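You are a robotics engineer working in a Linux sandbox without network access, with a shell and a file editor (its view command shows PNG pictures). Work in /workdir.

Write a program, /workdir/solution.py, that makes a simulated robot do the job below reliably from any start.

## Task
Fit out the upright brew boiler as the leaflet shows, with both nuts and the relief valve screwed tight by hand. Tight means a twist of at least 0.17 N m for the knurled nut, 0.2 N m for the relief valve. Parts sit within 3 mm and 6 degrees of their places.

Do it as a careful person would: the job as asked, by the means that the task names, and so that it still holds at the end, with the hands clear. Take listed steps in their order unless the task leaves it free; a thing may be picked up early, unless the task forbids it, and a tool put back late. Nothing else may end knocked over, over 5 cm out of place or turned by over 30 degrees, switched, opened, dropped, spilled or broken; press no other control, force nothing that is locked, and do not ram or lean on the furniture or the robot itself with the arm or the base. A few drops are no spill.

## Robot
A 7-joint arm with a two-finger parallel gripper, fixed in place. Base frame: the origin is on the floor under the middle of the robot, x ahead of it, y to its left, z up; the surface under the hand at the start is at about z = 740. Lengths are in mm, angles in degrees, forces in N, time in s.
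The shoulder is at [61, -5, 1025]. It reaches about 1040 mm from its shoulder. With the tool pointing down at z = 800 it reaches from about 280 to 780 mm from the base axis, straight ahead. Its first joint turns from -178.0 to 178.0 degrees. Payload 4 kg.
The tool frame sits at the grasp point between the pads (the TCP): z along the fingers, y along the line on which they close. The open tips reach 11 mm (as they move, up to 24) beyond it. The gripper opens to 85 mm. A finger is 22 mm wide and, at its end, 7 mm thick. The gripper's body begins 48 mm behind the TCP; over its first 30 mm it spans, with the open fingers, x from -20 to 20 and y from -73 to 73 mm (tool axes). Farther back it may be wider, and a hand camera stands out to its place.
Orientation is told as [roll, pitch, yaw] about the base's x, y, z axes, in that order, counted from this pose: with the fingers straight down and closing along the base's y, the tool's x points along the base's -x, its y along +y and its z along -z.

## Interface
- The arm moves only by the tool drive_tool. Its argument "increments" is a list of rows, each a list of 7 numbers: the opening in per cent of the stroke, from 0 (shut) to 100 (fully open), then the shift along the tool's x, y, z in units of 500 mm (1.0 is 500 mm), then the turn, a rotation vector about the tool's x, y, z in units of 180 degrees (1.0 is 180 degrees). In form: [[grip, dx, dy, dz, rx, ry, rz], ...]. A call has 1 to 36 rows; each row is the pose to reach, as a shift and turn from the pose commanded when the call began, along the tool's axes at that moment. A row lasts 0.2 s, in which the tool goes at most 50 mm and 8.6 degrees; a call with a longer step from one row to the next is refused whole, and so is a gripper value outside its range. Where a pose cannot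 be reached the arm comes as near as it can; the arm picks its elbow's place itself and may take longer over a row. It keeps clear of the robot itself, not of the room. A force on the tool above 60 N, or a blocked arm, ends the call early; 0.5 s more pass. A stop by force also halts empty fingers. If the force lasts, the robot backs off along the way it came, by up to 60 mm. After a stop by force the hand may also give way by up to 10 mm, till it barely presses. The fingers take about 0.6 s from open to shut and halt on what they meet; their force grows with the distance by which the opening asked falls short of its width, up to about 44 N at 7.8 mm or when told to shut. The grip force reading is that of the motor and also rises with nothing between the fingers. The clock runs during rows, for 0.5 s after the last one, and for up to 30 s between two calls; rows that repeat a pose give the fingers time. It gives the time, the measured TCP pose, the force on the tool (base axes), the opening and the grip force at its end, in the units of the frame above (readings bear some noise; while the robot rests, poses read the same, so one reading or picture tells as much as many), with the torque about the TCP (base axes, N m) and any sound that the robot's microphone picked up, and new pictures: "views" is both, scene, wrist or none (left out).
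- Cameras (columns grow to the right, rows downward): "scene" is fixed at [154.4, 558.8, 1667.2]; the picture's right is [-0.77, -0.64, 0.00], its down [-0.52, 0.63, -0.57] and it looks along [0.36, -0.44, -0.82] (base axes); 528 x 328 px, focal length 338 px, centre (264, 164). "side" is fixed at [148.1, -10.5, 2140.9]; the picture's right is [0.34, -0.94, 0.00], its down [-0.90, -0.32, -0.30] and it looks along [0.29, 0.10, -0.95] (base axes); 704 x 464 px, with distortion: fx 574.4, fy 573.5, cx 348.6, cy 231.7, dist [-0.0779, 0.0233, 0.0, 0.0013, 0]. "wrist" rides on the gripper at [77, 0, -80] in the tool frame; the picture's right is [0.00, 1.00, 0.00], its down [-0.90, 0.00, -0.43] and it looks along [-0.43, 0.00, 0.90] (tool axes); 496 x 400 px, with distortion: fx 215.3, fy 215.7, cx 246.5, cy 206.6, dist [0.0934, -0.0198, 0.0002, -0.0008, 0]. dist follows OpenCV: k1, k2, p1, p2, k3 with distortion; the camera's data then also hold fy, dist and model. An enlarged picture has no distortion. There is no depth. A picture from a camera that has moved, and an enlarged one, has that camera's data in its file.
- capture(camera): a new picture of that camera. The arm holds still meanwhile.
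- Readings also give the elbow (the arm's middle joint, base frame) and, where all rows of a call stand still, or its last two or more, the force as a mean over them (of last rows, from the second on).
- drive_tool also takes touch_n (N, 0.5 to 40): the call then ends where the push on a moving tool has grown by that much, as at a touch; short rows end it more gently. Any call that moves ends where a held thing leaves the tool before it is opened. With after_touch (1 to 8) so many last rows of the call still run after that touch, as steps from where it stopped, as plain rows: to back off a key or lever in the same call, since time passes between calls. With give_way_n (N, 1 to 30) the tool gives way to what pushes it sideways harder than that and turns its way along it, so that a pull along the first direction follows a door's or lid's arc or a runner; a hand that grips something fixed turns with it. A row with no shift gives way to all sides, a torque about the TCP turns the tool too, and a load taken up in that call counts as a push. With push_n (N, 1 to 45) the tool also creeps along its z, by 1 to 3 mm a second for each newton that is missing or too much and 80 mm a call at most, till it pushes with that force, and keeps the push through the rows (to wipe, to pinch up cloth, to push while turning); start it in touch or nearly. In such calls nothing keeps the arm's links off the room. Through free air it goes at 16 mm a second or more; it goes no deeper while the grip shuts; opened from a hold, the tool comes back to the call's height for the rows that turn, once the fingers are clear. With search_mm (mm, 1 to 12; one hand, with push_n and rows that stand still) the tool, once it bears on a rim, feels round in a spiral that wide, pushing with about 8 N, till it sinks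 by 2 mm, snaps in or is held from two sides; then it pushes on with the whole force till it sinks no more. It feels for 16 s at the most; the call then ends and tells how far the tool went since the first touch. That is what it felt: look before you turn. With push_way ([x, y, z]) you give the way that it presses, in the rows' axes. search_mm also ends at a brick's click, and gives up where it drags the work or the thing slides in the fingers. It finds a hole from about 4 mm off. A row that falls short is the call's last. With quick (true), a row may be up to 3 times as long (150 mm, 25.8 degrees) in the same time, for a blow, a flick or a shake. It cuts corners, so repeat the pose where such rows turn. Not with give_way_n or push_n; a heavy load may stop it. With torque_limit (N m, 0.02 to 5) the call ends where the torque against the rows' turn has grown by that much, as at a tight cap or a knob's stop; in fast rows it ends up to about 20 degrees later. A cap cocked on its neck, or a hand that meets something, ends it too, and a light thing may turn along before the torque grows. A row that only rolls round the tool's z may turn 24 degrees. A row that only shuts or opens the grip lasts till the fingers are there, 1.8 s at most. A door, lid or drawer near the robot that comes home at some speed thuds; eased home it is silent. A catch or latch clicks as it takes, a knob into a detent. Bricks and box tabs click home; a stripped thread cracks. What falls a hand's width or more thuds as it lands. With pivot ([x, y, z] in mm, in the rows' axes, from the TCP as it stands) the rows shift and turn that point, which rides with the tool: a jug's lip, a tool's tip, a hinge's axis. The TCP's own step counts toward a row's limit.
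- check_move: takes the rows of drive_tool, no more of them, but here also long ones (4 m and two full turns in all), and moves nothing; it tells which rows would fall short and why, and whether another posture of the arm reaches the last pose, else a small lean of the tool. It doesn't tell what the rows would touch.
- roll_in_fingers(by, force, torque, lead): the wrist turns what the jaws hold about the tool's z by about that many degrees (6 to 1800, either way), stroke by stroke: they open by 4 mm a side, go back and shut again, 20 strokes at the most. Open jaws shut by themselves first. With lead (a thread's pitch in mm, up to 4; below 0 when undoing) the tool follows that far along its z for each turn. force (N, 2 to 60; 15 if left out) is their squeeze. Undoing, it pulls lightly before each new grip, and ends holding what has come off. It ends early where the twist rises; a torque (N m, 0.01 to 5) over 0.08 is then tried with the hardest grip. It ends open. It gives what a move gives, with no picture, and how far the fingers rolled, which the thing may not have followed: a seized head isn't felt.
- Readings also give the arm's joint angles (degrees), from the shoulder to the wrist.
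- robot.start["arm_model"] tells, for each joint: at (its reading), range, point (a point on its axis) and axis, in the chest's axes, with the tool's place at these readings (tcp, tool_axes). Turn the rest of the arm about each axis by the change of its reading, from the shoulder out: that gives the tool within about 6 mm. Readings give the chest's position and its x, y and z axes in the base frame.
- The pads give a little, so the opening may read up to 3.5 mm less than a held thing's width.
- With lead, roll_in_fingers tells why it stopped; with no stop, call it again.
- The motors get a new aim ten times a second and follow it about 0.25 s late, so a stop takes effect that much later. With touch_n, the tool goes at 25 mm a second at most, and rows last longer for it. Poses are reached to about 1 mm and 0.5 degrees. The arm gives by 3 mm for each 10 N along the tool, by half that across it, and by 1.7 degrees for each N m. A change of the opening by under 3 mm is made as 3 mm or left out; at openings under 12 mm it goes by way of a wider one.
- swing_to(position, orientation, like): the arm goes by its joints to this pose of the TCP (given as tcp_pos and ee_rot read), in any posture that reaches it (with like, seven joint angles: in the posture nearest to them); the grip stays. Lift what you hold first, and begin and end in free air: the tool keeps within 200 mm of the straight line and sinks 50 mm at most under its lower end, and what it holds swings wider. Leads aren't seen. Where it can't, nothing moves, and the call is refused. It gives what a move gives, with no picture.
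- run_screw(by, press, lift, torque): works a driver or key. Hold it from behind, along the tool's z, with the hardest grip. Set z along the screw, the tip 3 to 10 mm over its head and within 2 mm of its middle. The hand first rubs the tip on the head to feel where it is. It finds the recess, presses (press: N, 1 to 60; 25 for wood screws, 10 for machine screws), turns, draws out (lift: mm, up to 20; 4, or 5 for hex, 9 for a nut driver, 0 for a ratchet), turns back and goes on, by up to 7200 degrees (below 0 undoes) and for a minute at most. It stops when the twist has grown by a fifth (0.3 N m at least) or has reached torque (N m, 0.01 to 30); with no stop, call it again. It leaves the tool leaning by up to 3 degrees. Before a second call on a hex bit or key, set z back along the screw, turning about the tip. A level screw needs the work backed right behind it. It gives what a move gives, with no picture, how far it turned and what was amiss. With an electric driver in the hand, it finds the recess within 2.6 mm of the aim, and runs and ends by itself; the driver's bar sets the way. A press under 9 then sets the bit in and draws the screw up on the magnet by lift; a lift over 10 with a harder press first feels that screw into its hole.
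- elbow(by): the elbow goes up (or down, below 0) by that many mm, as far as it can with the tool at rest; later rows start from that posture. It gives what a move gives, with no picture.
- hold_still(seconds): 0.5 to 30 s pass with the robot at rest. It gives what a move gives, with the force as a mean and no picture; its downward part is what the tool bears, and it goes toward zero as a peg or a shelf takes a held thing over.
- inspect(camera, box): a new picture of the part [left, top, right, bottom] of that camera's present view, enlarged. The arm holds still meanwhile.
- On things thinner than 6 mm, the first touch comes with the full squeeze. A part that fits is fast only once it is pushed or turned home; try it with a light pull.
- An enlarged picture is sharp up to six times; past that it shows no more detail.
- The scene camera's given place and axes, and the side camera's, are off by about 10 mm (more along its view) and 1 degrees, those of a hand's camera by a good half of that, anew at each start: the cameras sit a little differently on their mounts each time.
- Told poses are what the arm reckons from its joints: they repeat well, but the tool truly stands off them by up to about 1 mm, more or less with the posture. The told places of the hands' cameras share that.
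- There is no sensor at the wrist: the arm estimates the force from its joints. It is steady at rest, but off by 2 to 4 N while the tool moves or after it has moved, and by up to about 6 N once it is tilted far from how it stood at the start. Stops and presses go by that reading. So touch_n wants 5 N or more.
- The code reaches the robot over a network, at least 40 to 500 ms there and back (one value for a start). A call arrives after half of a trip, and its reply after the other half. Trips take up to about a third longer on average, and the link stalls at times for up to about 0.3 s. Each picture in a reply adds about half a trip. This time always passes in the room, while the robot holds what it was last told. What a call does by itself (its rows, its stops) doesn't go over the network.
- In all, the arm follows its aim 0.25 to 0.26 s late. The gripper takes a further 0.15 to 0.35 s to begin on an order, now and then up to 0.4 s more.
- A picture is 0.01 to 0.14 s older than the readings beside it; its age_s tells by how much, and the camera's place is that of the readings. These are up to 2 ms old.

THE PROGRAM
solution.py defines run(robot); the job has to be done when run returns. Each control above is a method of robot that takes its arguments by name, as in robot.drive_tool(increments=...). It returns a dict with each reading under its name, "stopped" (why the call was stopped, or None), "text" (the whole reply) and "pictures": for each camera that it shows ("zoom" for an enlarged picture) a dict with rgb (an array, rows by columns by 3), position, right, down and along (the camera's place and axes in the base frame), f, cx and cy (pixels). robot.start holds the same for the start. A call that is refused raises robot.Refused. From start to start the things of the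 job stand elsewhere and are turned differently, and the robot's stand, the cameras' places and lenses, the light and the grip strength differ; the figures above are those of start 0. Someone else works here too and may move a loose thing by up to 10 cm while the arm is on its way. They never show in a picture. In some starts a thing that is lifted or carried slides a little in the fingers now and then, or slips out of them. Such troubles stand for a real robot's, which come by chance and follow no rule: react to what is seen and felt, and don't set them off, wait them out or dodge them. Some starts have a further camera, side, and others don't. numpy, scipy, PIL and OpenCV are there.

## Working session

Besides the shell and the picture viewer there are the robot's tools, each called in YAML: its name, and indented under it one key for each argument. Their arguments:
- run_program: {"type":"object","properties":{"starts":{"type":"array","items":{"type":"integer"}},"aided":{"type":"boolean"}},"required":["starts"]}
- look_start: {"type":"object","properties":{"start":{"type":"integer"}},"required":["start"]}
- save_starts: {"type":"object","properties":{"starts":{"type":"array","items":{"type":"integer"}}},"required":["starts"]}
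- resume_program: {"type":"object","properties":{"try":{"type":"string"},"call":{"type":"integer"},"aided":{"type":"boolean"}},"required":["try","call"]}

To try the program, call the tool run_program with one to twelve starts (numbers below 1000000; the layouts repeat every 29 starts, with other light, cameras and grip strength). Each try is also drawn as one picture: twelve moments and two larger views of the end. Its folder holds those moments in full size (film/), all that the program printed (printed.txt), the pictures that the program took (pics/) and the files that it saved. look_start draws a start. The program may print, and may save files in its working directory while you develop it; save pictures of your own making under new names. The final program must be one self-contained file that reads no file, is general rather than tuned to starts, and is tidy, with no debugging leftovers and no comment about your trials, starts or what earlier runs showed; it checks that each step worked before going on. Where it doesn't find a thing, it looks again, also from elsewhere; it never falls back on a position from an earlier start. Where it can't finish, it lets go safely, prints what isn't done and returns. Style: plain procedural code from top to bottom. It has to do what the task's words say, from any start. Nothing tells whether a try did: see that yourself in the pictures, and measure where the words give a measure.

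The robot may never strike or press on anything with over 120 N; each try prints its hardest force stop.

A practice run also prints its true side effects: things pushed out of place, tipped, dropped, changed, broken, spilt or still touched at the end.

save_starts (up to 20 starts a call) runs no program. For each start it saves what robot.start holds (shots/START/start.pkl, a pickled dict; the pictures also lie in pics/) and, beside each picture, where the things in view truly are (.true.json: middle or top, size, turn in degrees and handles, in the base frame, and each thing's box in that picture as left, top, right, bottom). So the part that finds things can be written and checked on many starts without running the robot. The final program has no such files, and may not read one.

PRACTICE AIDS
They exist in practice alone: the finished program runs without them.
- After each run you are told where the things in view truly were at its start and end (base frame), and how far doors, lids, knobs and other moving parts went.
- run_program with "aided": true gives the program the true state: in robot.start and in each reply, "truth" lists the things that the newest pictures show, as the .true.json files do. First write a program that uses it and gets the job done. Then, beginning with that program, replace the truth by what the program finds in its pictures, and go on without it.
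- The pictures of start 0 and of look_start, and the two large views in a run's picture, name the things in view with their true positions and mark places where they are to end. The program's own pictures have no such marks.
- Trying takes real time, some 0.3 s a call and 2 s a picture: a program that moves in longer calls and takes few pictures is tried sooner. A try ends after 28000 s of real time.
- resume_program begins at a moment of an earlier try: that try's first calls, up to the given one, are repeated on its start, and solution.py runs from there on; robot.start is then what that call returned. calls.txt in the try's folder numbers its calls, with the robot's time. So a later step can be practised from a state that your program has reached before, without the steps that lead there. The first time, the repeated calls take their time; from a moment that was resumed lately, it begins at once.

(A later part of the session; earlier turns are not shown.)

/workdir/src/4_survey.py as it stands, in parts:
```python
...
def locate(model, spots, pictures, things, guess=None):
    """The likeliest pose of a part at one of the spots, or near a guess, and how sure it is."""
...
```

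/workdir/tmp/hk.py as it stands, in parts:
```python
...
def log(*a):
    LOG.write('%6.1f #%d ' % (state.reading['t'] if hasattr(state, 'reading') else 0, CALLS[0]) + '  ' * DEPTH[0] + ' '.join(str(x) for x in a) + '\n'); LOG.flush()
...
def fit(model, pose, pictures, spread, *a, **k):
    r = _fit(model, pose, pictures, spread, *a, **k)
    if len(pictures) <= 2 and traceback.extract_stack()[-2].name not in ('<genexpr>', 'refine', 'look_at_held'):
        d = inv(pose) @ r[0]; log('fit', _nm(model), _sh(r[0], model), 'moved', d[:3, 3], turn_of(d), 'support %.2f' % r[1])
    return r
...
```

```bash
cd /workdir && cat > dev/sl.sh <<'EOF'
#!/bin/bash
# sl.sh run from to part-word
sed -n "/$2/,/$3/p" runs/$1/log.txt | grep -E "PRINT|DROPPED|SHOVE|plan_grasp|held moved|locate.*$4|fit.*$4|touch_n|> p(ick|ark)|> check|n=1 g=${5:-0.0}" | sed -E 's/ cpu.*//; s/\. drive //; s/stopped in //; s/the force on the tool changed.*/TOUCH/; s/the held thing left.*/LEFT/; s/ T \[[^]]*\]//; s/ q \[[^]]*\]//; s/ +/ /g; s/\{.touch_n.: ([0-9]+)\}/t\1/; s/\.0([],])/\1/g; s/Trouble with the //; s/^ ?[0-9.]+ //' | cut -c1-170
EOF
chmod +x dev/sl.sh; echo == 14; dev/sl.sh 030_start14 "DROPPED gasket" "PRINT gasket" gasket 51; echo == 0; dev/sl.sh 030_start0 "DROPPED gasket" "did not close" gasket 51; echo == 3; dev/sl.sh 030_start3 "DROPPED gasket" "met some" gasket 51; echo == 12; dev/sl.sh 030_start12 "DROPPED gasket" "met some" gasket 51; for s in 0 3 12 14; do sed -n '/DROPPED gasket/,/> pick/p' runs/030_start$s/log.txt | grep snap | tail -2 | awk '{printf "%s ",$NF}'; echo; done; sed -n '/> check gasket/,/PRINT/p' runs/030_start14/log.txt | grep snap
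```

```text
== 14
#45 DROPPED gasket [641.8 214.8 850. ]
#69 < locate gasket [642.4 217.6 749.5] yaw -160.1 tilt 0.0 sure 0.69 truth [([641, 217, 748], 20, 3)]
#69 < plan_grasp gasket parking None slant 6 goal [643. 215.9 766.1] spare 12 flat 0
#75 < locate gasket [642.5 217.3 749.5] yaw 20.5 tilt 0.0 sure 0.69 truth [([641, 217, 748], 20, 3)]
#75 < plan_grasp gasket parking None slant 6 goal [643.1 215.7 766.1] spare 12 flat 0
#75 > pick gasket
#79 n=5 g=66.0 t8 -> [644.3, 214, 784.3] [0.3, 5.8, -69.5] gap 66.5 F [-0.3, 1, 1.3] row 3: TOUCH
#80 n=5 g=66.0 t8 -> [644.4, 214.5, 784.2] [0.2, 5.8, -69.3] gap 66.5 F [-0.9, 0.9, 1.3] row 3: TOUCH
#80 PRINT gasket: the fingers met something on the way to the gasket.
#103 < locate gasket [642.9 217.6 749.5] yaw 20.2 tilt 0.0 sure 0.68 truth [([641, 217, 748], 20, 3)]
#103 < plan_grasp gasket parking None slant 6 goal [642.3 219.3 766.1] spare 12 flat 0
#109 < locate gasket [642.5 217.5 749.5] yaw -159.5 tilt 0.0 sure 0.69 truth [([641, 217, 748], 20, 3)]
#109 < plan_grasp gasket parking None slant 6 goal [641.9 219.1 766.1] spare 12 flat 0
#109 > pick gasket
#113 n=5 g=66.0 t8 -> [641.7, 219.4, 765.8] [0, -6.2, -69.5] gap 66.5 F [0, 1.1, 0.7] 
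#114 n=1 g=51.0 -> [642.5, 219.6, 766] [0, -6.2, -69.5] gap 54.0 F [-0.2, 1.3, 0.4] 
#118 held moved True [-0.5 -0.4 0.7] [ 0. 0. -0.] world [582.9 33.2 992.5] yaw 128.3 tilt 0.1 truth [([583, 33, 992], -51, 3)]
#122 n=17 g=51.0 t6 -> [668.2, 74.6, 887.2] [0.6, -5.9, -141.7] gap 54.0 F [0.3, 0.1, 1.1] row 16: TOUCH
#124 > check gasket
#128 fit gasket [666.9 73.3 868.4] yaw 128.6 tilt 2.4 moved [-0. -0.7 0.1] [0. 2.2 0.1] support 0.83
#128 PRINT gasket True
== 0
#49 DROPPED gasket [581.8 287.1 850. ]
#73 < locate gasket [663.1 330. 748.8] yaw 47.0 tilt 0.0 sure 0.67 truth [([664, 331, 747], -133, 173)]
#73 < plan_grasp gasket parking None slant 6 goal [661.8 331.2 765.4] spare 12 flat 0
#77 < locate gasket [663.1 330.4 749. ] yaw 47.1 tilt 0.0 sure 0.75 truth [([664, 331, 747], -133, 173)]
#77 < plan_grasp gasket parking None slant 6 goal [661.8 331.6 765.7] spare 12 flat 0
#77 > pick gasket
#81 n=5 g=66.0 t8 -> [661.9, 331.4, 766.4] [-0.1, 6, 137.5] gap 66.4 F [-0.4, 1, 0.4] 
#82 n=1 g=51.0 -> [661.5, 331.1, 766.1] [-0.2, 6, 137.5] gap 50.8 F [-0.4, 1, 0.6] 
#82 PRINT gasket: the fingers did not close on the gasket.
== 3
#49 DROPPED gasket [587.6 330.2 850. ]
#73 < locate gasket [592.8 327.3 751. ] yaw 37.1 tilt 20.5 sure 0.71 truth [([594, 328, 752], -145, 22)]
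#73 < plan_grasp gasket parking None slant 14 goal [588.5 327. 768.6] spare 12 flat 0
#77 < locate gasket [592.9 327.3 751.2] yaw 37.0 tilt 21.9 sure 0.68 truth [([594, 328, 752], -145, 22)]
#77 < plan_grasp gasket parking None slant 15 goal [585.3 335.3 770.8] spare 7 flat 1
#77 > pick gasket
#81 n=13 g=61.0 t8 -> [581.8, 334.5, 783.8] [14.8, 0.6, -75] gap 60.8 F [0, -0.4, 1.6] row 6: TOUCH
#82 n=11 g=61.0 t8 -> [582.1, 334.8, 784.1] [14.9, 0.8, -75.2] gap 60.8 F [0, 0.1, 1.6] row 4: TOUCH
#82 PRINT gasket: the fingers met something on the way to the gasket.
== 12
#47 DROPPED gasket [564.9 212.9 850. ]
#71 < locate gasket [565. 216.1 749.5] yaw 24.3 tilt 0.0 sure 0.77 truth [([564, 215, 749], 24, 4)]
#71 < plan_grasp gasket parking None slant 6 goal [565.1 214.2 767.5] spare 12 flat 0
#77 < locate gasket [564.7 215.8 749.5] yaw 24.3 tilt 0.0 sure 0.75 truth [([564, 215, 749], 24, 4)]
#77 < plan_grasp gasket parking None slant 6 goal [564.9 213.9 767.5] spare 12 flat 0
#77 > pick gasket
#81 n=5 g=66.0 t8 -> [566, 211.9, 782.2] [0.1, 5.9, -85.8] gap 66.0 F [-1.8, 0.3, 1.5] row 3: TOUCH
#82 n=4 g=66.0 t8 -> [566, 212.5, 782.1] [0.3, 5.8, -85.9] gap 66.0 F [-1.3, 1.9, 0.9] row 3: TOUCH
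#82 PRINT gasket: the fingers met something on the way to the gasket.
27 28 
27 28 
27 28 
27 28 
 241.3 #126     snap 43
 242.8 #128     snap 44
```

```bash
cd /workdir && ls && ls dev src runs | head -100 && wc -l src/*
```

```text
dev
pics
runs
shots
solution.py
src
start0
tmp
dev:
b1.py
b2.py
b3.py
b4.py
b5.py
b6.py
b7.py
b8.py
build.sh
colours.py
d1.py
d2.py
d3.py
e1.py
e2.py
e3.py
e4.py
e5.py
e6.py
e7.py
ev.py
f1.py
f2.py
f3.py
f4.py
f5.py
fit0.py
g1.py
h.py
h1.py
hook_collect.py
hook_log.py
lg.sh
lib0.py
lib1.py
m0.py
mont.py
p1.py
q3.py
q5.py
r1.py
reach.py
rl.sh
sim0.py
sim1.py
sl.sh
sub.py
t1.py
t2.py
t3.py
t4.py
t5.py
tl.sh
tw.py
v1.py
v2.py
v3.py
v4.py
v5.py
v6.py
v7.py
v8.py

runs:
002_start0
003_start0
004_start0
005_start7
006_start0
007_start0
008_start1
008_start14
008_start2
008_start9
009_start1
009_start17
009_start2
009_start5
010_start1
010_start17
010_start2
010_start5
011_start0
011_start1
011_start17
011_start2
011_start3
011_start5
012_start0
012_start10
012_start11
012_start14
012_start15
012_start19
012_start8
012_start9
013_start8
014_start8
015_start0
  263 src/1_shapes.py
  275 src/2_arm.py
  297 src/3_camera.py
  295 src/4_survey.py
  555 src/5_handling.py
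 1685 total
```

```bash
cd /workdir && cat src/1_shapes.py src/2_arm.py
```

```text
"""Fit out the brew boiler: gasket, heating element, two nuts, probe, washer and relief valve.

Everything is found with the hand's camera. Each thing is modelled as a stack of prisms; its colour gives a
rough pose and its edges an exact one. The same models keep the hand clear of the things on the bench.
Poses are 4 x 4 matrices in the base frame, lengths are in mm and angles in degrees.
"""
from contextlib import suppress
from itertools import product
from types import SimpleNamespace

import cv2
import numpy as np
from numpy.linalg import inv, norm
from scipy.spatial.transform import Rotation

state = SimpleNamespace()


class Trouble(Exception):
    """A step did not go as planned."""


# ---------------------------------------------------------------- poses

def frame(shift=(0, 0, 0), turn=(0, 0, 0)):
    pose = np.eye(4)
    pose[:3, :3], pose[:3, 3] = cv2.Rodrigues(np.radians(turn))[0], shift
    return pose


def up(height):
    return frame((0, 0, height))


def spin(angle):
    return frame(turn=(0, 0, angle))


def lean(angle):
    return frame(turn=(0, angle, 0))


def place(pose, points):
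    """Points of a pose's own frame (or of a stack of poses) in the outer frame."""
    return np.asarray(points, float) @ np.swapaxes(pose[..., :3, :3], -1, -2) + (
        pose[:3, 3] if pose.ndim == 2 else pose[:, None, :3, 3])


def nudge(pose, step, about=(0, 0, 0)):
    """The pose shifted by step[:3] and turned by step[3:] about its own point, both along the outer axes."""
    pivot = place(pose, about)
    return frame(pivot + step[:3], step[3:6]) @ frame(-pivot) @ pose


def turn_of(pose):
    return Rotation.from_matrix(pose[:3, :3]).as_rotvec(degrees=True)


def yaw_of(pose):
    return np.degrees(np.arctan2(pose[1, 0] - pose[0, 1], pose[0, 0] + pose[1, 1]))


def tilt_of(pose):
    return np.degrees(np.arccos(np.clip(pose[2, 2], -1, 1)))


def wrap(angle, period=360):
    return (angle + period / 2) % period - period / 2


DOWN = lean(180)
TABLE = 740.0


# ---------------------------------------------------------------- shapes

def circle(radius, x=0, y=0, corners=32):
    angles = np.arange(corners) * 2 * np.pi / corners
    return np.c_[x + radius * np.cos(angles), y + radius * np.sin(angles)]


def rectangle(x0, x1, y0, y1):
    return np.array([[x0, y0], [x1, y0], [x1, y1], [x0, y1]], float)


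def lozenge(middle, end, reach, x=0):
    """The flange's outline: the hull of a large circle and two small ones at y = +-reach."""
    a = np.arcsin((middle - end) / reach)
    flank, tip = np.linspace(-a, a, 5), np.linspace(a, np.pi - a, 9)
    half = np.r_[middle * np.c_[np.cos(flank), np.sin(flank)], end * np.c_[np.cos(tip), np.sin(tip)] + (0, reach)]
    return np.r_[half, -half] + (x, 0)


def prism(outline, low, high, edges="top foot side", colour=None, bore=0):
    """A convex upright prism. "edges" names those that show in pictures; a "hole" is only its two rims."""
    along = np.roll(outline, -1, 0) - outline
    sides = np.c_[along[:, 1], -along[:, 0], np.zeros(len(along))] / norm(along, axis=1)[:, None]
    middle = np.r_[outline.mean(0), (low + high) / 2]
    return SimpleNamespace(
        outline=outline, low=low, high=high, edges=edges, colour=colour, bore=bore, middle=middle,
        radius=np.hypot(norm(outline - middle[:2], axis=1).max(), (high - low) / 2),
        normals=np.r_[sides, [[0, 0, 1], [0, 0, -1]]], offsets=np.r_[(sides[:, :2] * outline).sum(1), high, -low])


def edge_samples(solid, step):
    """Rows of point, direction, the two faces' normals and whether the edge shows off the silhouette."""
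    lines, count = [], len(solid.outline)
    for i, corner in enumerate(solid.outline):
        following, side = solid.outline[(i + 1) % count], solid.normals[i]
        for name, z, cap in (("top", solid.high, solid.normals[-2]), ("foot", solid.low, solid.normals[-1])):
            if solid.edges == "hole" or name in solid.edges:
                lines.append((np.r_[corner, z], np.r_[following, z], cap, cap if solid.edges == "hole" else side, 1))
        if "side" in solid.edges:
            lines.append((np.r_[corner, solid.low], np.r_[corner, solid.high], side, solid.normals[:count][i - 1],
                          count <= 6))
    rows = []
    for start, end, one, other, crease in lines:
        n = max(1, round(norm(end - start) / step))
        rows += [np.r_[start + (end - start) * (k + 0.5) / n, (end - start) / norm(end - start), one, other, crease]
                 for k in range(n)]
    return rows


def skin_samples(solid, inset=1.0):
    """Points just under a prism's surface: in any picture they fall on the thing."""
    ring = solid.outline[::max(1, len(solid.outline) // 10)] - solid.middle[:2]
    radii = norm(ring, axis=1)[:, None]
    rings = [ring * (1 - inset / radii)] + ([ring / radii * (solid.bore + inset)] if solid.bore else [])
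    half = max(0.0, (solid.high - solid.low) / 2 - inset)
    levels = np.linspace(-half, half, 1 + int(np.ceil(half / 10))) if half > 1 else [0]
    return [np.r_[point, z] + solid.middle for ring in rings for point in ring for z in levels]


def shape(solids, step=1.5, marks=(), **facts):
    """A model made of prisms. "marks" are further (points, colour) that tell it from other things."""
    bodies = [solid for solid in solids if solid.edges != "hole"]
    marks = [(skin_samples(solid), solid.colour) for solid in bodies if solid.colour] + list(marks)
    palette = sorted({colour for _, colour in marks})
    corners = np.array([np.r_[point, z] for solid in bodies for point in solid.outline[::1 + len(solid.outline) // 16]
                        for z in (solid.low, solid.high)])
    middle = (corners.min(0) + corners.max(0)) / 2
    return SimpleNamespace(
        solids=solids, bodies=bodies, corners=corners, middle=middle, radius=norm(corners - middle, axis=1).max(),
        edges=np.array([row for solid in solids for row in edge_samples(solid, step)]), palette=palette,
        skin=np.array([point for points, _ in marks for point in points]).reshape(-1, 3),
        colours=[palette.index(colour) for points, colour in marks for _ in points], **facts)


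def raised(outline, height):
    return np.c_[outline, np.full(len(outline), height)]


# The boiler's frame is on the bench under its middle, with x toward the valve's nipple.
PORT_X, STUD_Y, NIPPLE_X = -22.1, 36.0, 40.9
FLANGE_TOP, STUD_TOP, BOSS_TOP, NIPPLE_TOP = 126.0, 153.0, 127.0, 141.5
BOILER = shape([
    prism(rectangle(-84.5, 84.5, -69.5, 69.5), 0, 3.5, "top"),
    prism(circle(65.07, corners=48), 3.5, 117.7, "top"),
    prism(circle(63), 110, 120, ""),
    prism(lozenge(26.72, 12.75, 35.2, PORT_X), 120, FLANGE_TOP, "top"),
    prism(circle(20.17, PORT_X), 120, FLANGE_TOP, "hole"),
    prism(circle(2.8, PORT_X, STUD_Y, 16), FLANGE_TOP, 151.6, "top side"),
    prism(circle(2.8, PORT_X, -STUD_Y, 16), FLANGE_TOP, 151.6, "top side"),
    prism(circle(13.6, NIPPLE_X, corners=6), 120, BOSS_TOP, "top", "brass"),
    prism(circle(5.15, NIPPLE_X, corners=24), BOSS_TOP, 141, "top", "brass")], 2.0,
    marks=[(raised(circle(60, corners=16), 118), "steel"), (raised(rectangle(-78, 78, -63, 63), 3), "steel"),
           (raised(circle(73, corners=16), 118), "bench"), (raised(rectangle(-92, 92, -62, 62), 0), "bench"),
           (raised(rectangle(-77, 77, -77, 77), 0), "bench")])

# A part's frame is at the middle of its lowest face when fitted. It looks the same after a turn of "period", and
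# upside down if "reversible". It may rest at any of its "tilts", and counts as level below "level".
GASKET = shape([
    prism(lozenge(27, 12.4, 36), 0.4, 2.5, "top foot", "green", bore=19.5),
    prism(circle(18.7), 0.4, 2.5, "hole"),
    prism(circle(3.4, 0, STUD_Y, 16), 0.4, 2.5, "hole"),
    prism(circle(3.4, 0, -STUD_Y, 16), 0.4, 2.5, "hole")],
    colour="green", anchor=(0, 0, 1), period=180, reversible=True, tilts=(0, 20), level=7)
ELEMENT = shape([
    prism(circle(15, corners=20), 0, 70, "", "copper"),
    prism(circle(12, corners=12), 70, 86, ""),
    prism(lozenge(26.9, 12.5, 35.9), 86.2, 94.8, "top foot", "brass"),
    prism(circle(4.4, corners=16), 94.7, 94.8, "hole"),
    prism(circle(4.3, 0, STUD_Y, 16), 86.2, 94.8, "hole"),
    prism(circle(4.3, 0, -STUD_Y, 16), 86.2, 94.8, "hole"),
    prism(circle(4.5, 18, 0, 16), 94.8, 100.5),
    prism(circle(4.5, -18, 0, 16), 94.8, 100.5),
    prism(rectangle(17.5, 18.5, -3, 3), 100.5, 108, ""),
    prism(rectangle(-18.5, -17.5, -3, 3), 100.5, 108, "")], 2.0,
    colour="brass", anchor=(0, 0, 91), period=180, reversible=False, tilts=(0, 60, 83, 105, 165), level=3)
NUT = shape([
    prism(circle(12), 0, 12, colour="brass"),
    prism(circle(3.45, corners=16), 0, 12, "hole")], 1.0,
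    colour="brass", anchor=(0, 0, 6), period=0, reversible=True, tilts=(0, 30, 90, 60), level=8)
PROBE = shape([
    prism(circle(2.8, corners=12), 0, 44, "side"),
    prism(circle(7.9, corners=6), 44, 50, "top foot side", "brass"),
    prism(circle(6.93, corners=16), 50, 69.6, "top side", "blue")], 1.0,
    colour="blue", anchor=(0, 0, 60), period=60, reversible=False, tilts=(0, 60, 89), level=5)
WASHER = shape([
    prism(circle(12), 0.5, 1.7, "top foot", "copper", bore=7),
    prism(circle(6.9), 0.5, 1.7, "hole")], 1.0,
    colour="copper", anchor=(0, 0, 1), period=0, reversible=True, tilts=(0, 25), level=10)
VALVE = shape([
    prism(circle(14.5, corners=6), 0, 19.8, colour="brass"),
    prism(circle(11.5), 19.8, 43.9, "top side", "brass"),
    prism(circle(8.6, corners=24), 43.9, 49.7, "top side", "red")], 1.0,
    colour="brass", anchor=(0, 0, 21), period=60, reversible=False, tilts=(0, 75, 93, 110, 180), level=5)

PARTS = {"gasket": GASKET, "heating element": ELEMENT, "first nut": NUT, "second nut": NUT, "thermostat probe": PROBE,
         "copper washer": WASHER, "relief valve": VALVE}

# A kitting board carries either a tube and the probe's holder, or the ribs for the gasket and the washer.
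SLAB = [prism(rectangle(-85, 85, -95, 95), 3, 7.3, "top foot"), prism(rectangle(-85, 85, -95, 95), 0, 8, "")]
HOLDERS = [prism(circle(23, 35, 29.5), 8, 100, "top side"), prism(circle(19, 35, 29.5), 8, 100, "hole"),
           prism(circle(9, -50, 44.5, 16), 8, 56, "side")]
RIBS = [prism(rectangle(*sides), 8, 16, "top")
        for sides in ((-49, -41, -2, 89), (-59, -31, 18, 24), (-59, -31, 63, 69), (20, 60, 33, 47))]
BOARD = shape(SLAB, 5.0)
BOARD_KINDS = [(shape(SLAB + extras, 5.0), shape(extras, 2.0)) for extras in (HOLDERS, RIBS)]

# The leaflet's own frame lies in its face: x along its lower edge, y up the slope.
LEAFLET = shape([prism(rectangle(-210, 210, 0, 323), -3, 0, "top")], 12.0)
LEAFLET_SLOPE = frame(turn=(55, 0, 0))


def flipped(model, pose):
    """A part's pose, turned upside down in its place."""
    return pose @ frame(model.middle) @ DOWN @ frame(-model.middle)


def distance(things, points, radii=0.0, limit=40.0):
    """The least clearance of balls from the things, given as (shape, pose); at most "limit"."""
    radii = np.broadcast_to(radii, len(points))
    least = limit
    for model, pose in things:
        local = place(inv(pose), points)
        for solid in model.bodies:
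            near = norm(local - solid.middle, axis=1) - radii < solid.radius + least
            if near.any():
                outside = local[near] @ solid.normals.T - solid.offsets
                side, cap = outside[:, :-2].max(1), outside[:, -2:].max(1)
                gaps = np.where((side > 0) & (cap > 0), np.hypot(side, cap), np.maximum(side, cap))
                least = min(least, (gaps - radii[near]).min())
    return least


def hidden(things, points, eye):
    """Which points the things hide from an eye."""
    covered = np.zeros(len(points), bool)
    for model, pose in things:
        local, local_eye = place(inv(pose), points), place(inv(pose), eye)
        ways = (local - local_eye) / norm(local - local_eye, axis=1)[:, None]
        for solid in model.bodies:
            toward = solid.middle - local_eye
            near = ~covered & (toward @ toward - (ways @ toward) ** 2 < solid.radius ** 2)
            if near.any():
                room = solid.offsets[:, None] - 0.2 - solid.normals @ local[near].T
                rate = solid.normals @ (local_eye - local[near]).T
                where = room / np.where(abs(rate) < 1e-9, 1e-9, rate)
                covered[near] = np.where(rate <= -1e-9, where, 0).max(0) < np.where(rate > -1e-9, where, 1).min(0)
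    return covered


# ---------------------------------------------------------------- the hand and the arm

SHOULDER = np.array([60.0, 0.0, 1025.0])
UPPER_ARM, FOREARM, HAND = 420.8, 314.4, 309.5
NEAREST, FARTHEST = 258.0, 725.0
STROKE, PAD = 85.0, 6.7
COLUMN = shape([prism(circle(110), -SHOULDER[2], 60)], 200), frame(SHOULDER)


def tip_reach(gap):
    """How far the finger tips reach beyond the TCP at an opening."""
    return float(np.interp(gap, (0, 14.5, 25.1, 38.3, 55.1, 68.3, 85.1), (24.1, 24.2, 23.8, 22.6, 20, 16.9, 11)))


def pad_points(gap):
    tip = tip_reach(gap)
    return np.array([(x, side * y, tip - back) for side in (-1, 1) for y in (gap / 2, gap / 2 + PAD)
                     for x in np.linspace(-11, 11, 7) for back in (0, 3, 7, 12, 18, 25, 32, 38)])


def hand_balls(gap):
    """Centres and radii of balls that cover the hand, its camera and the wrist, in the tool's frame."""
    tip, half = tip_reach(gap), gap / 2
    balls = [(*point, 0) for point in pad_points(gap)]
    for side in (-1, 1):
        balls += [(x, side * (half + out), tip - back, radius) for x in (-4, 4)
                  for out, back, radius in ((8.5, 13, 4.5), (9.5, 20, 5.5), (11, 28, 7), (13, 37, 9))]
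        balls += [(x, side * y, z, 13) for x in (-8, 8) for y, z in (
            (half + 18, tip - 50), (half / 2 + 34, tip / 2 - 52), (half / 3 + 46, -68), (half / 2 + 16, -50), (15, -62),
            (38, -70), (45, -88))]
    balls += [(0, 0, -95, 40), (0, 0, -125, 42), (87, 0, -98, 30), (55, 0, -115, 22)]
    balls += [(58, y, -170, 28) for y in (-28, 0, 28)] + [(0, 0, z, 49) for z in range(-160, -320, -30)]
    balls = np.array(balls, float)
    return balls[:, :3], balls[:, 3]


def fingers(gap):
    """The fingers as a thing that hides parts from the camera."""
    tip, half = tip_reach(gap), gap / 2
    return SimpleNamespace(bodies=[
        prism(rectangle(-x, x, *sorted((side * (half - 0.6), side * (half + out)))), -90, tip - back)
        for side in (-1, 1) for x, out, back in ((12, 8, 0), (10, 16, 8), (16, 45, 34))]
        + [prism(rectangle(-22, 22, -50, 50), -90, -46)])


def pads(gap):
    """The pads' faces toward the camera, as a model in the tool's frame."""
    end = tip_reach(gap) - 2.9
    return shape([prism(rectangle(10.99, 11, *sorted((side * (gap / 2 + 1.45), side * (gap / 2 + 6.65)))), end - 33.9, end)
                  for side in (-1, 1)], 0.3)


def forearm_frame(wrist):
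    """With the elbow up: the elbow's place and axes there, z toward the wrist and y level."""
    reach = norm(wrist - SHOULDER)
    rise = np.degrees(np.arcsin((wrist - SHOULDER)[2] / reach))
    drop = np.degrees(np.arccos(np.clip((FOREARM ** 2 + reach ** 2 - UPPER_ARM ** 2) / (2 * FOREARM * reach), -1, 1)))
    return frame(wrist, (0, 0, heading(wrist))) @ lean(90 - rise + drop) @ up(-FOREARM)


def posture(pose):
    """The arm at a tool pose: reach, elbow, wrist and the last three joint angles."""
    wrist = pose[:3, 3] - HAND * pose[:3, 2]
    forearm = forearm_frame(wrist)
    local = forearm[:3, :3].T @ pose[:3, :3]
    swivel, bend, roll = np.degrees([np.arctan2(local[1, 2], local[0, 2]), np.arccos(np.clip(local[2, 2], -1, 1)),
                                     np.arctan2(local[2, 1], local[2, 0])])
    return SimpleNamespace(reach=norm(wrist - SHOULDER), elbow=forearm[:3, 3], wrist=wrist, swivel=swivel, bend=bend,
                           roll=roll)


def pose_at(wrist, swivel, bend, roll):
    return forearm_frame(wrist) @ up(FOREARM) @ spin(swivel) @ lean(bend) @ spin(180 - roll) @ up(HAND)


def strain(pose):
    """How near the arm is to its limits at a tool pose: 0 at ease, infinite where it should not go."""
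    arm = posture(pose)
    shares = np.array([(arm.reach - 690) / (FARTHEST - 690), (300 - arm.reach) / (300 - NEAREST),
                       (abs(arm.swivel) - 70) / 45, (30 - arm.bend) / 21, (arm.bend - 98) / 14,
                       (abs(arm.roll) - 130) / 32])
    return np.inf if shares.max() > 1.001 else (np.maximum(shares, 0) ** 2).sum()


def surroundings(*without):
    """The things on the bench as (shape, pose), but for those named."""
    return [thing for name, thing in state.things.items() if name not in without]


def clearance(pose, gap, things, limit=40.0):
    """How far the hand and the forearm are from the bench and the things at a tool pose."""
    centres, radii = hand_balls(gap)
    arm = posture(pose)
    points = np.r_[place(pose, centres), np.linspace(arm.wrist, arm.elbow, 7)]
    radii = np.r_[radii, np.full(7, 52.0)]
    return distance(things, points, radii, min(limit, (points[:, 2] - radii).min() - TABLE))


def load_clearance(pose, things):
    """The same for the held part."""
    if not state.held:
        return np.inf
    model, grip = state.held
    points = place(pose @ grip, np.r_[model.corners, model.skin, model.edges[::8, :3]])
    return distance(things, points, 0, points[:, 2].min() - TABLE)


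def tool():
    """The measured tool pose."""
    pose = frame(state.reading["tcp_pos"])
    pose[:3, :3] = Rotation.from_euler("xyz", state.reading["ee_rot"], degrees=True).as_matrix()
    return pose @ DOWN


def drive(poses, opening=None, **limits):
    """Go through tool poses, a row each. True if a limit that was asked for ended the move."""
    state.opening = state.opening if opening is None else float(np.clip(opening, 0, STROKE))
    for first in range(0, len(poses), 36):
        steps = [inv(tool()) @ pose for pose in poses[first:first + 36]]
        rows = [[100 * state.opening / STROKE, *(step[:3, 3] / 500).tolist(), *(turn_of(step) / 180).tolist()]
                for step in steps]
        try:
            state.reading = state.robot.drive_tool(increments=rows, **limits)
        except state.robot.Refused as refusal:
            raise Trouble(f"a move was refused: {refusal}") from None
        stopped = state.reading["stopped"]
        if state.held and state.reading["finger_gap"] < max(state.width - 2.4, (state.width + state.opening) / 2):
            state.held = None
            raise Trouble("the part left the fingers")
        if stopped and limits and "asked" in stopped:
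            return True
        if stopped or "out of reach" in state.reading["text"]:
            raise Trouble(stopped or "a pose was out of reach")
    return False


def grip(opening):
    drive([tool()], opening)


def between(start, goal, step, turn=7.5):
    """Poses on the straight way from one to the other."""
    change = inv(start) @ goal
    count = max(1, int(np.ceil(max(norm(change[:3, 3]) / step, norm(turn_of(change)) / turn))))
    return [start @ frame(change[:3, 3] * k / count, turn_of(change) * k / count) for k in range(1, count + 1)]


def glide(goal, step=20.0, **limits):
    return drive(between(tool(), goal, step), **limits)


def settle(goal):
    """Come to rest at a pose, as near as the arm can."""
    for _ in range(3):
        if norm(tool()[:3, 3] - goal[:3, 3]) < 0.8 and norm(turn_of(inv(tool()) @ goal)) < 0.7:
            break
        drive(between(tool(), goal, 15) + [goal])


def heading(point):
    """The direction from the shoulder to a point."""
    return np.degrees(np.arctan2(point[1] - SHOULDER[1], point[0] - SHOULDER[0]))


def pointing_down(pose, point):
    """An upright attitude of the hand, turned as nearly like a pose as is easy over a point."""
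    outward = heading(point) + 180
    return spin(outward + np.clip(wrap(yaw_of(pose @ DOWN) - outward), -100, 100)) @ DOWN


def within_reach(pose):
    """The pose, moved level toward or away from the robot as far as the arm needs."""
    wrist = pose[:3, 3] - HAND * pose[:3, 2] - SHOULDER
    level = norm(wrist[:2])
    bounds = np.sqrt(np.maximum(np.array([NEAREST, FARTHEST]) ** 2 - wrist[2] ** 2, 1))
    return frame(np.r_[wrist[:2] * (np.clip(level, *bounds) / level - 1), 0]) @ pose


def leaned_to_reach(pose, pivot, most):
    """The pose, leaned about a point toward the robot by the few degrees that the arm may need."""
    axis = place(spin(heading(pivot)), (0, -1, 0))
    for angle in np.arange(0, most + 0.1, 0.25):
        leaned = frame(pivot, angle * axis) @ frame(-pivot) @ pose
        if norm(leaned[:3, 3] - HAND * leaned[:3, 2] - SHOULDER) <= FARTHEST:
            break
    return leaned


def carry_over(start, goal):
    """Poses from start to goal on which the wrist goes straight and its joints turn evenly."""
    first, last = [np.r_[arm.wrist, arm.swivel, arm.bend, arm.roll] for arm in (posture(start), posture(goal))]

    def poses(count):
        return [within_reach(pose_at(row[:3], *row[3:])) for row in np.linspace(first, last, count + 1)]

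    coarse = poses(12)
    steps = [inv(one) @ other for one, other in zip(coarse, coarse[1:])]
    return poses(int(np.ceil(12 * max(max(norm(step[:3, 3]) / 38, norm(turn_of(step)) / 7.4, 0.01) for step in steps))))[1:]


def followable(path):
    """Whether the wrist's joints stay in range along a path, without a flip."""
    angles = np.array([(arm.swivel, arm.bend, arm.roll) for arm in map(posture, path)])
    return (abs(angles) <= np.maximum((140, 114, 168), abs(angles[0]) + 3)).all() and abs(np.diff(angles, axis=0)).max() < 35


def rise(height):
    drive([within_reach(pose) for pose in between(tool(), up(height) @ tool(), 12)])


def draw_back(length):
    drive([within_reach(pose) for pose in between(tool(), tool() @ up(-length), 15)])


def route(goal, margin, end_margin):
    """The lowest way to a tool pose (back, up, across, down, in) that stays clear of everything, or None.

    Toward its ends the margin shrinks, to what room there is and at least to "end_margin".
    """
    start, things, gap = tool(), [*surroundings(), COLUMN], state.reading["finger_gap"]

    def room(pose):
        return min(clearance(pose, gap, things, margin), load_clearance(pose, things))

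    ends = [(pose[:3, 3], min(room(pose) - 2, end_margin)) for pose in (start, goal)]
    heights = [0, *np.arange(min(start[2, 3], goal[2, 3]) + 30, 1130, 30)]
    for ahead, back, height in product((0, 70), (0, 40, 80), heights):
        out, into = start @ up(-back), goal @ up(-ahead)
        tops = [within_reach(up(max(0, height - pose[2, 3])) @ pose) for pose in (out, into)]
        path = (between(start, out, 30) + between(out, tops[0], 30) + carry_over(*tops)
                + between(tops[1], into, 30) + between(into, goal, 30))
        path = [within_reach(pose) for pose in path[:-1]] + [goal]
        path = [pose for pose, last in zip(path, [start] + path) if not np.allclose(pose, last, atol=1e-3)] or [goal]
        if followable([start] + path) and all(
                room(pose) >= min([margin] + [least + margin * norm(pose[:3, 3] - end) / 110 for end, least in ends])
                for last, row in zip([start] + path, path) for pose in between(last, row, 20, 8.5)):
            return [pose for last, row in zip([start] + path, path) for pose in between(last, row, 45, 8.2)]
    return None


def lift_elbow():
    """Bring the elbow back up if it has sunk to a side, as it does when the hand turns."""
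    pose = tool()
    if norm(state.reading["elbow"] - posture(pose).elbow) > 90:
        with suppress(state.robot.Refused):
            state.reading = state.robot.elbow(by=300)
        drive(between(tool(), pose, 15) + [pose] * 4)


def travel(goal):
    """Take the hand to a pose on a clear way, with the elbow up."""
    lift_elbow()
    path = route(goal, 22, 22) or route(goal, 10, 10) or route(goal, 10, 2)
    if path is None:
        raise Trouble("no clear way for the hand")
    drive(path + [goal])
    lift_elbow()


def unwind():
    """Swing high over the bench into the posture, elbow up, that all planning assumes."""
    for (x, y), yaw in product(((450, 100), (420, -60), (400, 250), (500, 0)), (-90, -50, -130, 90, 180)):
        goal = frame((x, y, 1080), (0, 0, yaw)) @ DOWN
        arm = posture(goal)
        like = [heading((x, y)), 20, 0, 80, 0, arm.bend, arm.roll]
        try:
            state.reading = state.robot.swing_to(position=[x, y, 1080], orientation=[0, 0, yaw],
                                                 like=[float(angle) for angle in like])
        except state.robot.Refused:
            continue
        joints = state.reading["joint angles"]
        if joints[1] > 0 and abs(joints[2]) < 60 and abs(joints[4]) < 60:
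            return
```

```bash
cd /workdir && cat src/3_camera.py
```

```text
# ---------------------------------------------------------------- pictures

# Each colour's range of hue and least saturation, in the plane of log(R / G) and log(G / B).
HUES = {"red": (-20, 18, 0.3), "copper": (18, 54, 0.13), "brass": (50, 132, 0.27), "green": (135, 162.5, 0.22),
        "bench": (162.5, 192, 0.16), "blue": (200, 275, 0.35)}
BACKDROP = ("bench", "steel")
METALS = {"brass", "copper"}
BRIGHT = 222
BENCH_TINT = np.array([-0.38, 0.07])


def told_eye(shot):
    """Where the camera is said to have been for a picture."""
    axes = Rotation.from_matrix(np.transpose([shot["right"], shot["down"], shot["along"]]))
    return frame(shot["position"], axes.as_rotvec(degrees=True))


def note_camera():
    """Note the hand camera's lens, and where it is said to sit on the hand."""
    state.reading = state.robot.drive_tool(increments=[[100, 0, 0, 0, 0, 0, 0]] * 4, views="wrist")
    state.lens = state.reading["pictures"]["wrist"]
    state.camera = state.told_camera = inv(tool()) @ told_eye(state.lens)


def snap(box):
    """An undistorted picture of a part of the hand camera's view, with the tool pose that it was taken at."""
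    shot = state.robot.inspect(camera="wrist", box=[float(edge) for edge in box])["pictures"]["zoom"]
    pose, gap = told_eye(shot) @ inv(state.told_camera), state.reading["finger_gap"]
    rgb = np.asarray(shot["rgb"], np.float32)
    smooth = np.log(cv2.GaussianBlur(rgb, (0, 0), 0.8) + 8)
    return SimpleNamespace(
        rgb=shot["rgb"], logs=cv2.GaussianBlur(np.log(rgb + 25), (0, 0), 0.8), tint=smooth[..., :2] - smooth[..., 1:],
        f=shot["f"], centre=np.array([shot["cx"], shot["cy"]]) - 0.5, size=np.array(rgb.shape[1::-1]), tool=pose, gap=gap,
        hand=[(fingers(gap), pose)] + ([(state.held[0], pose @ state.held[1])] if state.held else []))


def snap_at(point, radius):
    """A picture that just holds a ball around a point."""
    lens = state.lens
    size = np.array(lens["rgb"].shape[1::-1])
    local = place(inv(tool() @ state.camera), point)
    slope = local[:2] / max(local[2], 1)
    middle = (lens["cx"], lens["cy"]) + lens["f"] * slope * (1 + lens["dist"][0] * min(slope @ slope, 1))
    half = size * np.clip(lens["f"] * radius / max(local[2], 1) / size[1], 1 / 12, 1 / 2)
    middle = np.clip(middle, half, size - half)
    return snap(np.r_[middle - half, middle + half])


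def eye_of(picture):
    return picture.tool @ state.camera


def pixels(picture, points):
    local = place(inv(eye_of(picture)), points)
    return local[..., :2] / np.maximum(local[..., 2:], 1) * picture.f + picture.centre


def in_frame(picture, spots, border=4):
    return ((spots > border) & (spots < picture.size - 1 - border)).all(-1)


def outline_mask(picture, things, grow=1):
    """The pixels that the things cover."""
    mask = np.zeros(picture.size[::-1], np.uint8)
    for model, pose in things:
        for solid in model.bodies:
            corners = [np.r_[point, z] for point in solid.outline for z in (solid.low, solid.high)]
            spots = np.clip(pixels(picture, place(pose, corners)), -4000, 4000)
            cv2.fillConvexPoly(mask, cv2.convexHull(spots.round().astype(np.int32)), 1)
    return cv2.dilate(mask, np.ones((grow, grow), np.uint8)) > 0


def balance_colours(pictures):
    """Take the camera's colour cast from the green of the bench."""
    tints = np.concatenate([picture.tint[picture.rgb.max(2) < BRIGHT] for picture in pictures])
    tints = tints[(tints[:, 0] < -0.2) & (abs(tints[:, 1] - 0.15) < 0.17)]
    state.cast = np.median(tints, axis=0) - BENCH_TINT if len(tints) else np.zeros(2)


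def rings(mask):
    """The patches of a mask that are shaped like a washer."""
    found = np.zeros(mask.shape, np.uint8)
    contours, links = cv2.findContours(mask.astype(np.uint8), cv2.RETR_CCOMP, cv2.CHAIN_APPROX_SIMPLE)
    for k, hole in enumerate(contours):
        outer = contours[links[0, k, 3]]
        if links[0, k, 3] >= 0 and 0.15 < cv2.contourArea(hole) / cv2.contourArea(outer) < 0.55:
            cv2.fillPoly(found, [outer, hole], 1)
    return found > 0


def sort_colours(picture):
    """Give a picture a mask for each colour, and one of the pixels that the hand leaves free.

    Where the picture is too bright, copper looks yellow, brass pale and the bench bluish.
    Where the washer mirrors the dark room, it is only a dark ring.
    """
    red, yellow = np.moveaxis(picture.tint - state.cast, 2, 0)
    hue, saturation = (np.degrees(np.arctan2(yellow, red)) + 40) % 360 - 40, np.hypot(red, yellow)
    picture.free = ~outline_mask(picture, picture.hand)
    lit = picture.rgb.max(2) > 22
    picture.masks = {colour: lit & (hue > low) & (hue < high) & (saturation > least)
                     for colour, (low, high, least) in HUES.items()}
    bright = picture.rgb > BRIGHT
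    picture.masks["copper"] |= bright[..., 0] & (hue > 18) & (hue < 82) & (saturation > 0.13)
    picture.masks["brass"] |= bright[..., 0] & bright[..., 1] & (hue > 50) & (hue < 125) & (saturation > 0.08)
    picture.masks["bench"] |= bright[..., 1] & (red < -0.16) & (hue > 180)
    dark = picture.rgb[..., 1] < 0.6 * cv2.medianBlur(picture.rgb[..., 1].astype(np.uint8), 61)
    picture.masks["copper"] |= rings(picture.free & (dark | picture.masks["copper"]))
    picture.masks["pale"] = (saturation < 0.14) & (picture.rgb[..., 1] > 60) | bright.all(2)
    picture.masks["steel"] = ~picture.masks["bench"] & ~picture.masks["brass"]
    return picture


def sample(picture, image, spots):
    """An image's values at spots of a picture, and at which of them the view is free."""
    columns, rows = np.moveaxis(np.clip(spots.round(), 0, picture.size - 1).astype(int), -1, 0)
    return image[rows, columns], in_frame(picture, spots, 1) & picture.free[rows, columns]


def look_up(picture, image, points):
    return sample(picture, image, pixels(picture, points))


def zoom_at(picture, point):
    """Pixels to a millimetre."""
    return picture.f / norm(point - eye_of(picture)[:3, 3])


# ---------------------------------------------------------------- rough poses from colours

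def cropped(picture, point, radius):
    """The part of a picture that holds a ball around a point."""
    spot, half = pixels(picture, point), 1.5 * radius * zoom_at(picture, point)
    low, high = (np.clip(spot + side * half, 0, picture.size).astype(int) for side in (-1, 1))
    window = np.s_[low[1]:high[1], low[0]:high[0]]
    return SimpleNamespace(
        logs=picture.logs[window], free=picture.free[window], centre=picture.centre - low, size=high - low,
        masks={colour: mask[window] for colour, mask in picture.masks.items()},
        f=picture.f, tool=picture.tool, hand=picture.hand)


def views_of(model, point, pictures, things=()):
    """The pictures that show a point, made ready to look for a model there.

    What stands in front is masked. Blurred layers tell how well each pixel suits each of the model's colours
    (it may hide parts of itself) and, last, any of them.
    """
    views = [cropped(picture, point, 1.6 * model.radius + 20) for picture in pictures
             if in_frame(picture, pixels(picture, point), 0)]
    for view in views:
        zoom = zoom_at(view, point)
        own = np.any([view.masks[colour] for colour in model.palette if colour not in BACKDROP], axis=0)
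        own = cv2.morphologyEx(own.astype(np.uint8), cv2.MORPH_CLOSE, np.ones((2 * int(2 * zoom) + 1,) * 2, np.uint8))
        layers = np.dstack([np.maximum(view.masks[colour], 0.8 * own * (colour not in BACKDROP))
                            for colour in model.palette] + [own]).astype(np.float32)
        view.layers = [cv2.GaussianBlur(layers, (0, 0), blur * zoom) for blur in (2, 0.8)]
        in_front = [(SimpleNamespace(bodies=[solid]), pose) for other, pose in things for solid in other.bodies
                    if pose[2, 3] + solid.high > point[2] + 10 and zoom_at(view, place(pose, solid.middle)) > zoom]
        view.free = view.free & ~outline_mask(view, in_front)
    return views


def cover(model, poses, views, sharp, strict=1.0):
    """For a stack of poses, how well a model fills patches of its colours in the views (0 to 1).

    "strict" is how much it counts against a pose that those colours go on around the model.
    """
    points, ways = place(poses, model.skin), circle(1, corners=16)
    inside, outside = np.zeros((2, len(poses)))
    skin_count, rim_count = 0.1 * len(model.skin), 1.0
    for view in views:
        spots = pixels(view, points)
        values, shown = sample(view, view.layers[sharp], spots)
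        inside += (values[:, np.arange(len(model.skin)), model.colours] * shown).sum(1)
        skin_count += shown.sum(1)
        middles = spots.mean(1, keepdims=True)
        extents = ((spots - middles) @ ways.T).max(1) + 1.5 + 2.5 * zoom_at(view, points[0, 0])
        values, shown = sample(view, view.layers[sharp], middles + extents[..., None] * ways)
        outside += ((1 - values[..., -1]) * shown).sum(1)
        rim_count += shown.sum(1)
    return inside / skin_count * (1 - strict + strict * outside / rim_count)


def best_cover(model, poses, views, spread):
    """The pose that suits the colours best: one of those given, bettered by ever smaller random steps."""
    random, score = np.random.default_rng(0), 0
    for scale in (1, 0.8, 0.6, 0.5, 0.4, 0.3, 0.2, 0.15, 0.1):
        scores = cover(model, poses, views, scale < 0.5)
        best, score = poses[np.argsort(-scores)[:6]], scores.max()
        parents = best[random.integers(len(best), size=120)]
        steps = random.normal(size=(120, 6)) * spread * scale * (random.random((120, 6)) < 0.6)
        children = parents.copy()
        children[:, :3, :3] = Rotation.from_rotvec(steps[:, 3:], degrees=True).as_matrix() @ parents[:, :3, :3]
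        children[:, :3, 3] += steps[:, :3] + (parents - children)[:, :3, :3] @ model.middle
        poses = np.r_[best, children]
    return poses[0], score


def colour_spots(colour, pictures, things=()):
    """Places over the bench where several pictures agree on a patch of a colour, the surest first."""
    filled, rays, heights = [], [], TABLE + np.arange(0, 180, 4)
    for picture in pictures:
        mask = cv2.morphologyEx(picture.masks[colour].astype(np.uint8), cv2.MORPH_OPEN, np.ones((2, 2), np.uint8))
        image = np.zeros(mask.shape, np.float32)
        for contour in cv2.findContours(mask, cv2.RETR_EXTERNAL, cv2.CHAIN_APPROX_SIMPLE)[0]:
            hull = cv2.convexHull(contour)
            moments, eye = cv2.moments(hull), eye_of(picture)
            if 30 < moments["m00"] * ((eye[2, 3] - TABLE) / picture.f) ** 2 < 12000:
                cv2.fillConvexPoly(image, hull, 1)
                slope = (np.array([moments["m10"], moments["m01"]]) / moments["m00"] - picture.centre) / picture.f
                way = eye[:3, :3] @ np.r_[slope, 1]
                rays.append(eye[:3, 3] + np.outer((heights - eye[2, 3]) / way[2], way))
        filled.append(cv2.GaussianBlur(image, (0, 0), 4))
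    if not rays:
        return []
    rays, votes, count = np.array(rays), 0, 0.7
    for picture, image in zip(pictures, filled):
        values, shown = look_up(picture, image, rays)
        shown &= ~hidden(things, rays.reshape(-1, 3), eye_of(picture)[:3, 3]).reshape(shown.shape)
        votes, count = votes + values * shown, count + shown
    scores, spots = votes / count, []
    for k in np.argsort(-scores.max(1)):
        point = rays[k, scores[k].argmax()]
        if scores[k].max() > 0.1 and on_bench(point, -15) and all(norm(point - other) > 12 for other in spots):
            spots.append(point)
    return spots


def on_bench(point, slack=0.0):
    return cv2.pointPolygonTest(state.bench, (float(point[0]), float(point[1])), True) > -slack


# ---------------------------------------------------------------- exact poses from edges

def edge_offsets(picture, spots, normals, reach):
    """How far along its normal the nearest clear edge lies from each spot, and how clear it is."""
    steps = np.arange(-2 * reach - 2, 2 * reach + 3) / 2
    profile = 0
    for aside in (-1.5, 0, 1.5):
        line = (spots + aside * normals[:, ::-1] * (-1, 1))[:, None] + steps[:, None] * normals[:, None]
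        profile = profile + cv2.remap(picture.logs, line.astype(np.float32), None, cv2.INTER_LINEAR,
                                      borderMode=cv2.BORDER_REPLICATE) / 3
    slope = norm(profile[:, 2:] - profile[:, :-2], axis=2)
    before, here, after, steps = slope[:, :-2], slope[:, 1:-1], slope[:, 2:], steps[2:-2]
    merit = (here >= after) * (here > before) * here ** 2 / (here ** 2 + 0.08 ** 2) * np.exp(-1.4 * (steps / reach) ** 2)
    best = np.arange(len(spots)), merit.argmax(1)
    fraction = (before[best] - after[best]) / np.minimum(before[best] - 2 * here[best] + after[best], -1e-9) / 2
    return (steps[best[1]] + np.clip(fraction, -0.5, 0.5) / 2,
            (merit[best] > 0) * here[best] ** 2 / (here[best] ** 2 + 0.05 ** 2))


def edge_rows(model, pose, picture, things, reach):
    """For each edge point in view: its offset in pixels, its weight, and the offset's rates of change
    with the model's pose (as for nudge) and with the camera's mount."""
    eye = eye_of(picture)
    sight = place(inv(pose), eye[:3, 3]) - model.edges[:, :3]
    one, other = (sight * model.edges[:, 6:9]).sum(1) > 0, (sight * model.edges[:, 9:12]).sum(1) > 0
    edges = model.edges[(one != other) | (one & (model.edges[:, 12] > 0))]
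    points = place(pose, edges[:, :3])
    shown = in_frame(picture, pixels(picture, points))
    shown[shown] = ~hidden([(model, pose), *things], points[shown], eye[:3, 3])
    if not shown.any():
        return np.zeros((0, 14))
    points, spots = points[shown], pixels(picture, points[shown])
    along = pixels(picture, points + 0.01 * edges[shown, 3:6] @ pose[:3, :3].T) - spots
    normals = along[:, ::-1] * (1, -1) / (norm(along, axis=1)[:, None] + 1e-12)
    local = place(inv(eye), points)
    rate = np.c_[normals, -(normals * local[:, :2]).sum(1) / local[:, 2]] * picture.f / local[:, 2:]
    outer = rate @ eye[:3, :3].T
    return np.c_[np.transpose(edge_offsets(picture, spots, normals, reach)),
                 outer, np.radians(np.cross(points - place(pose, model.middle), outer)),
                 -rate, -np.radians(np.cross(local, rate))]


def fit(model, pose, pictures, spread, reach=10, things=(), mount=(0.001,) * 6, pad_pictures=()):
    """Lay a model's edges on those of the pictures; return its pose and the share of them that is found.

    "spread" is how far the pose may be off (shifts, turns), "mount" the same for the camera on the hand.
    """
    things = [(other, where) for other, where in things
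              if norm(place(where, other.middle) - place(pose, model.middle)) < other.radius + model.radius + 120]
    stiffness, moved = 1 / np.r_[spread, mount] ** 2, np.zeros(12)
    for pixel_reach in [int(r) for r in np.geomspace(reach, 2, 7).round()] + [2, 2]:
        rows = [edge_rows(model, pose, picture, picture.hand + things, pixel_reach)
                for picture in pictures]
        rows += [edge_rows(pads(picture.gap), picture.tool, picture, [], pixel_reach) * np.r_[1, 3, [0] * 6, [1] * 6]
                 for picture in pad_pictures]
        rows = np.concatenate(rows + [np.zeros((0, 14))])
        offsets, clear, rates, step = rows[:, 0], rows[:, 1], rows[:, 2:], np.zeros(12)
        for _ in range(6):
            weighted = rates.T * clear / (1 + ((offsets - rates @ step) / (0.35 * pixel_reach)) ** 2) ** 2 / 4
            step = np.linalg.solve(weighted @ rates + np.diag(stiffness), weighted @ offsets - stiffness * moved)
        pose, moved = nudge(pose, step[:6], model.middle), moved + step
        state.camera = state.camera @ frame(*step[6:].reshape(2, 3) * (mount[0] > 0.01))
    return pose, (np.minimum(clear, 1) * (abs(offsets - rates @ step) < 1.2)).sum() / max(len(rows), 20)
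```

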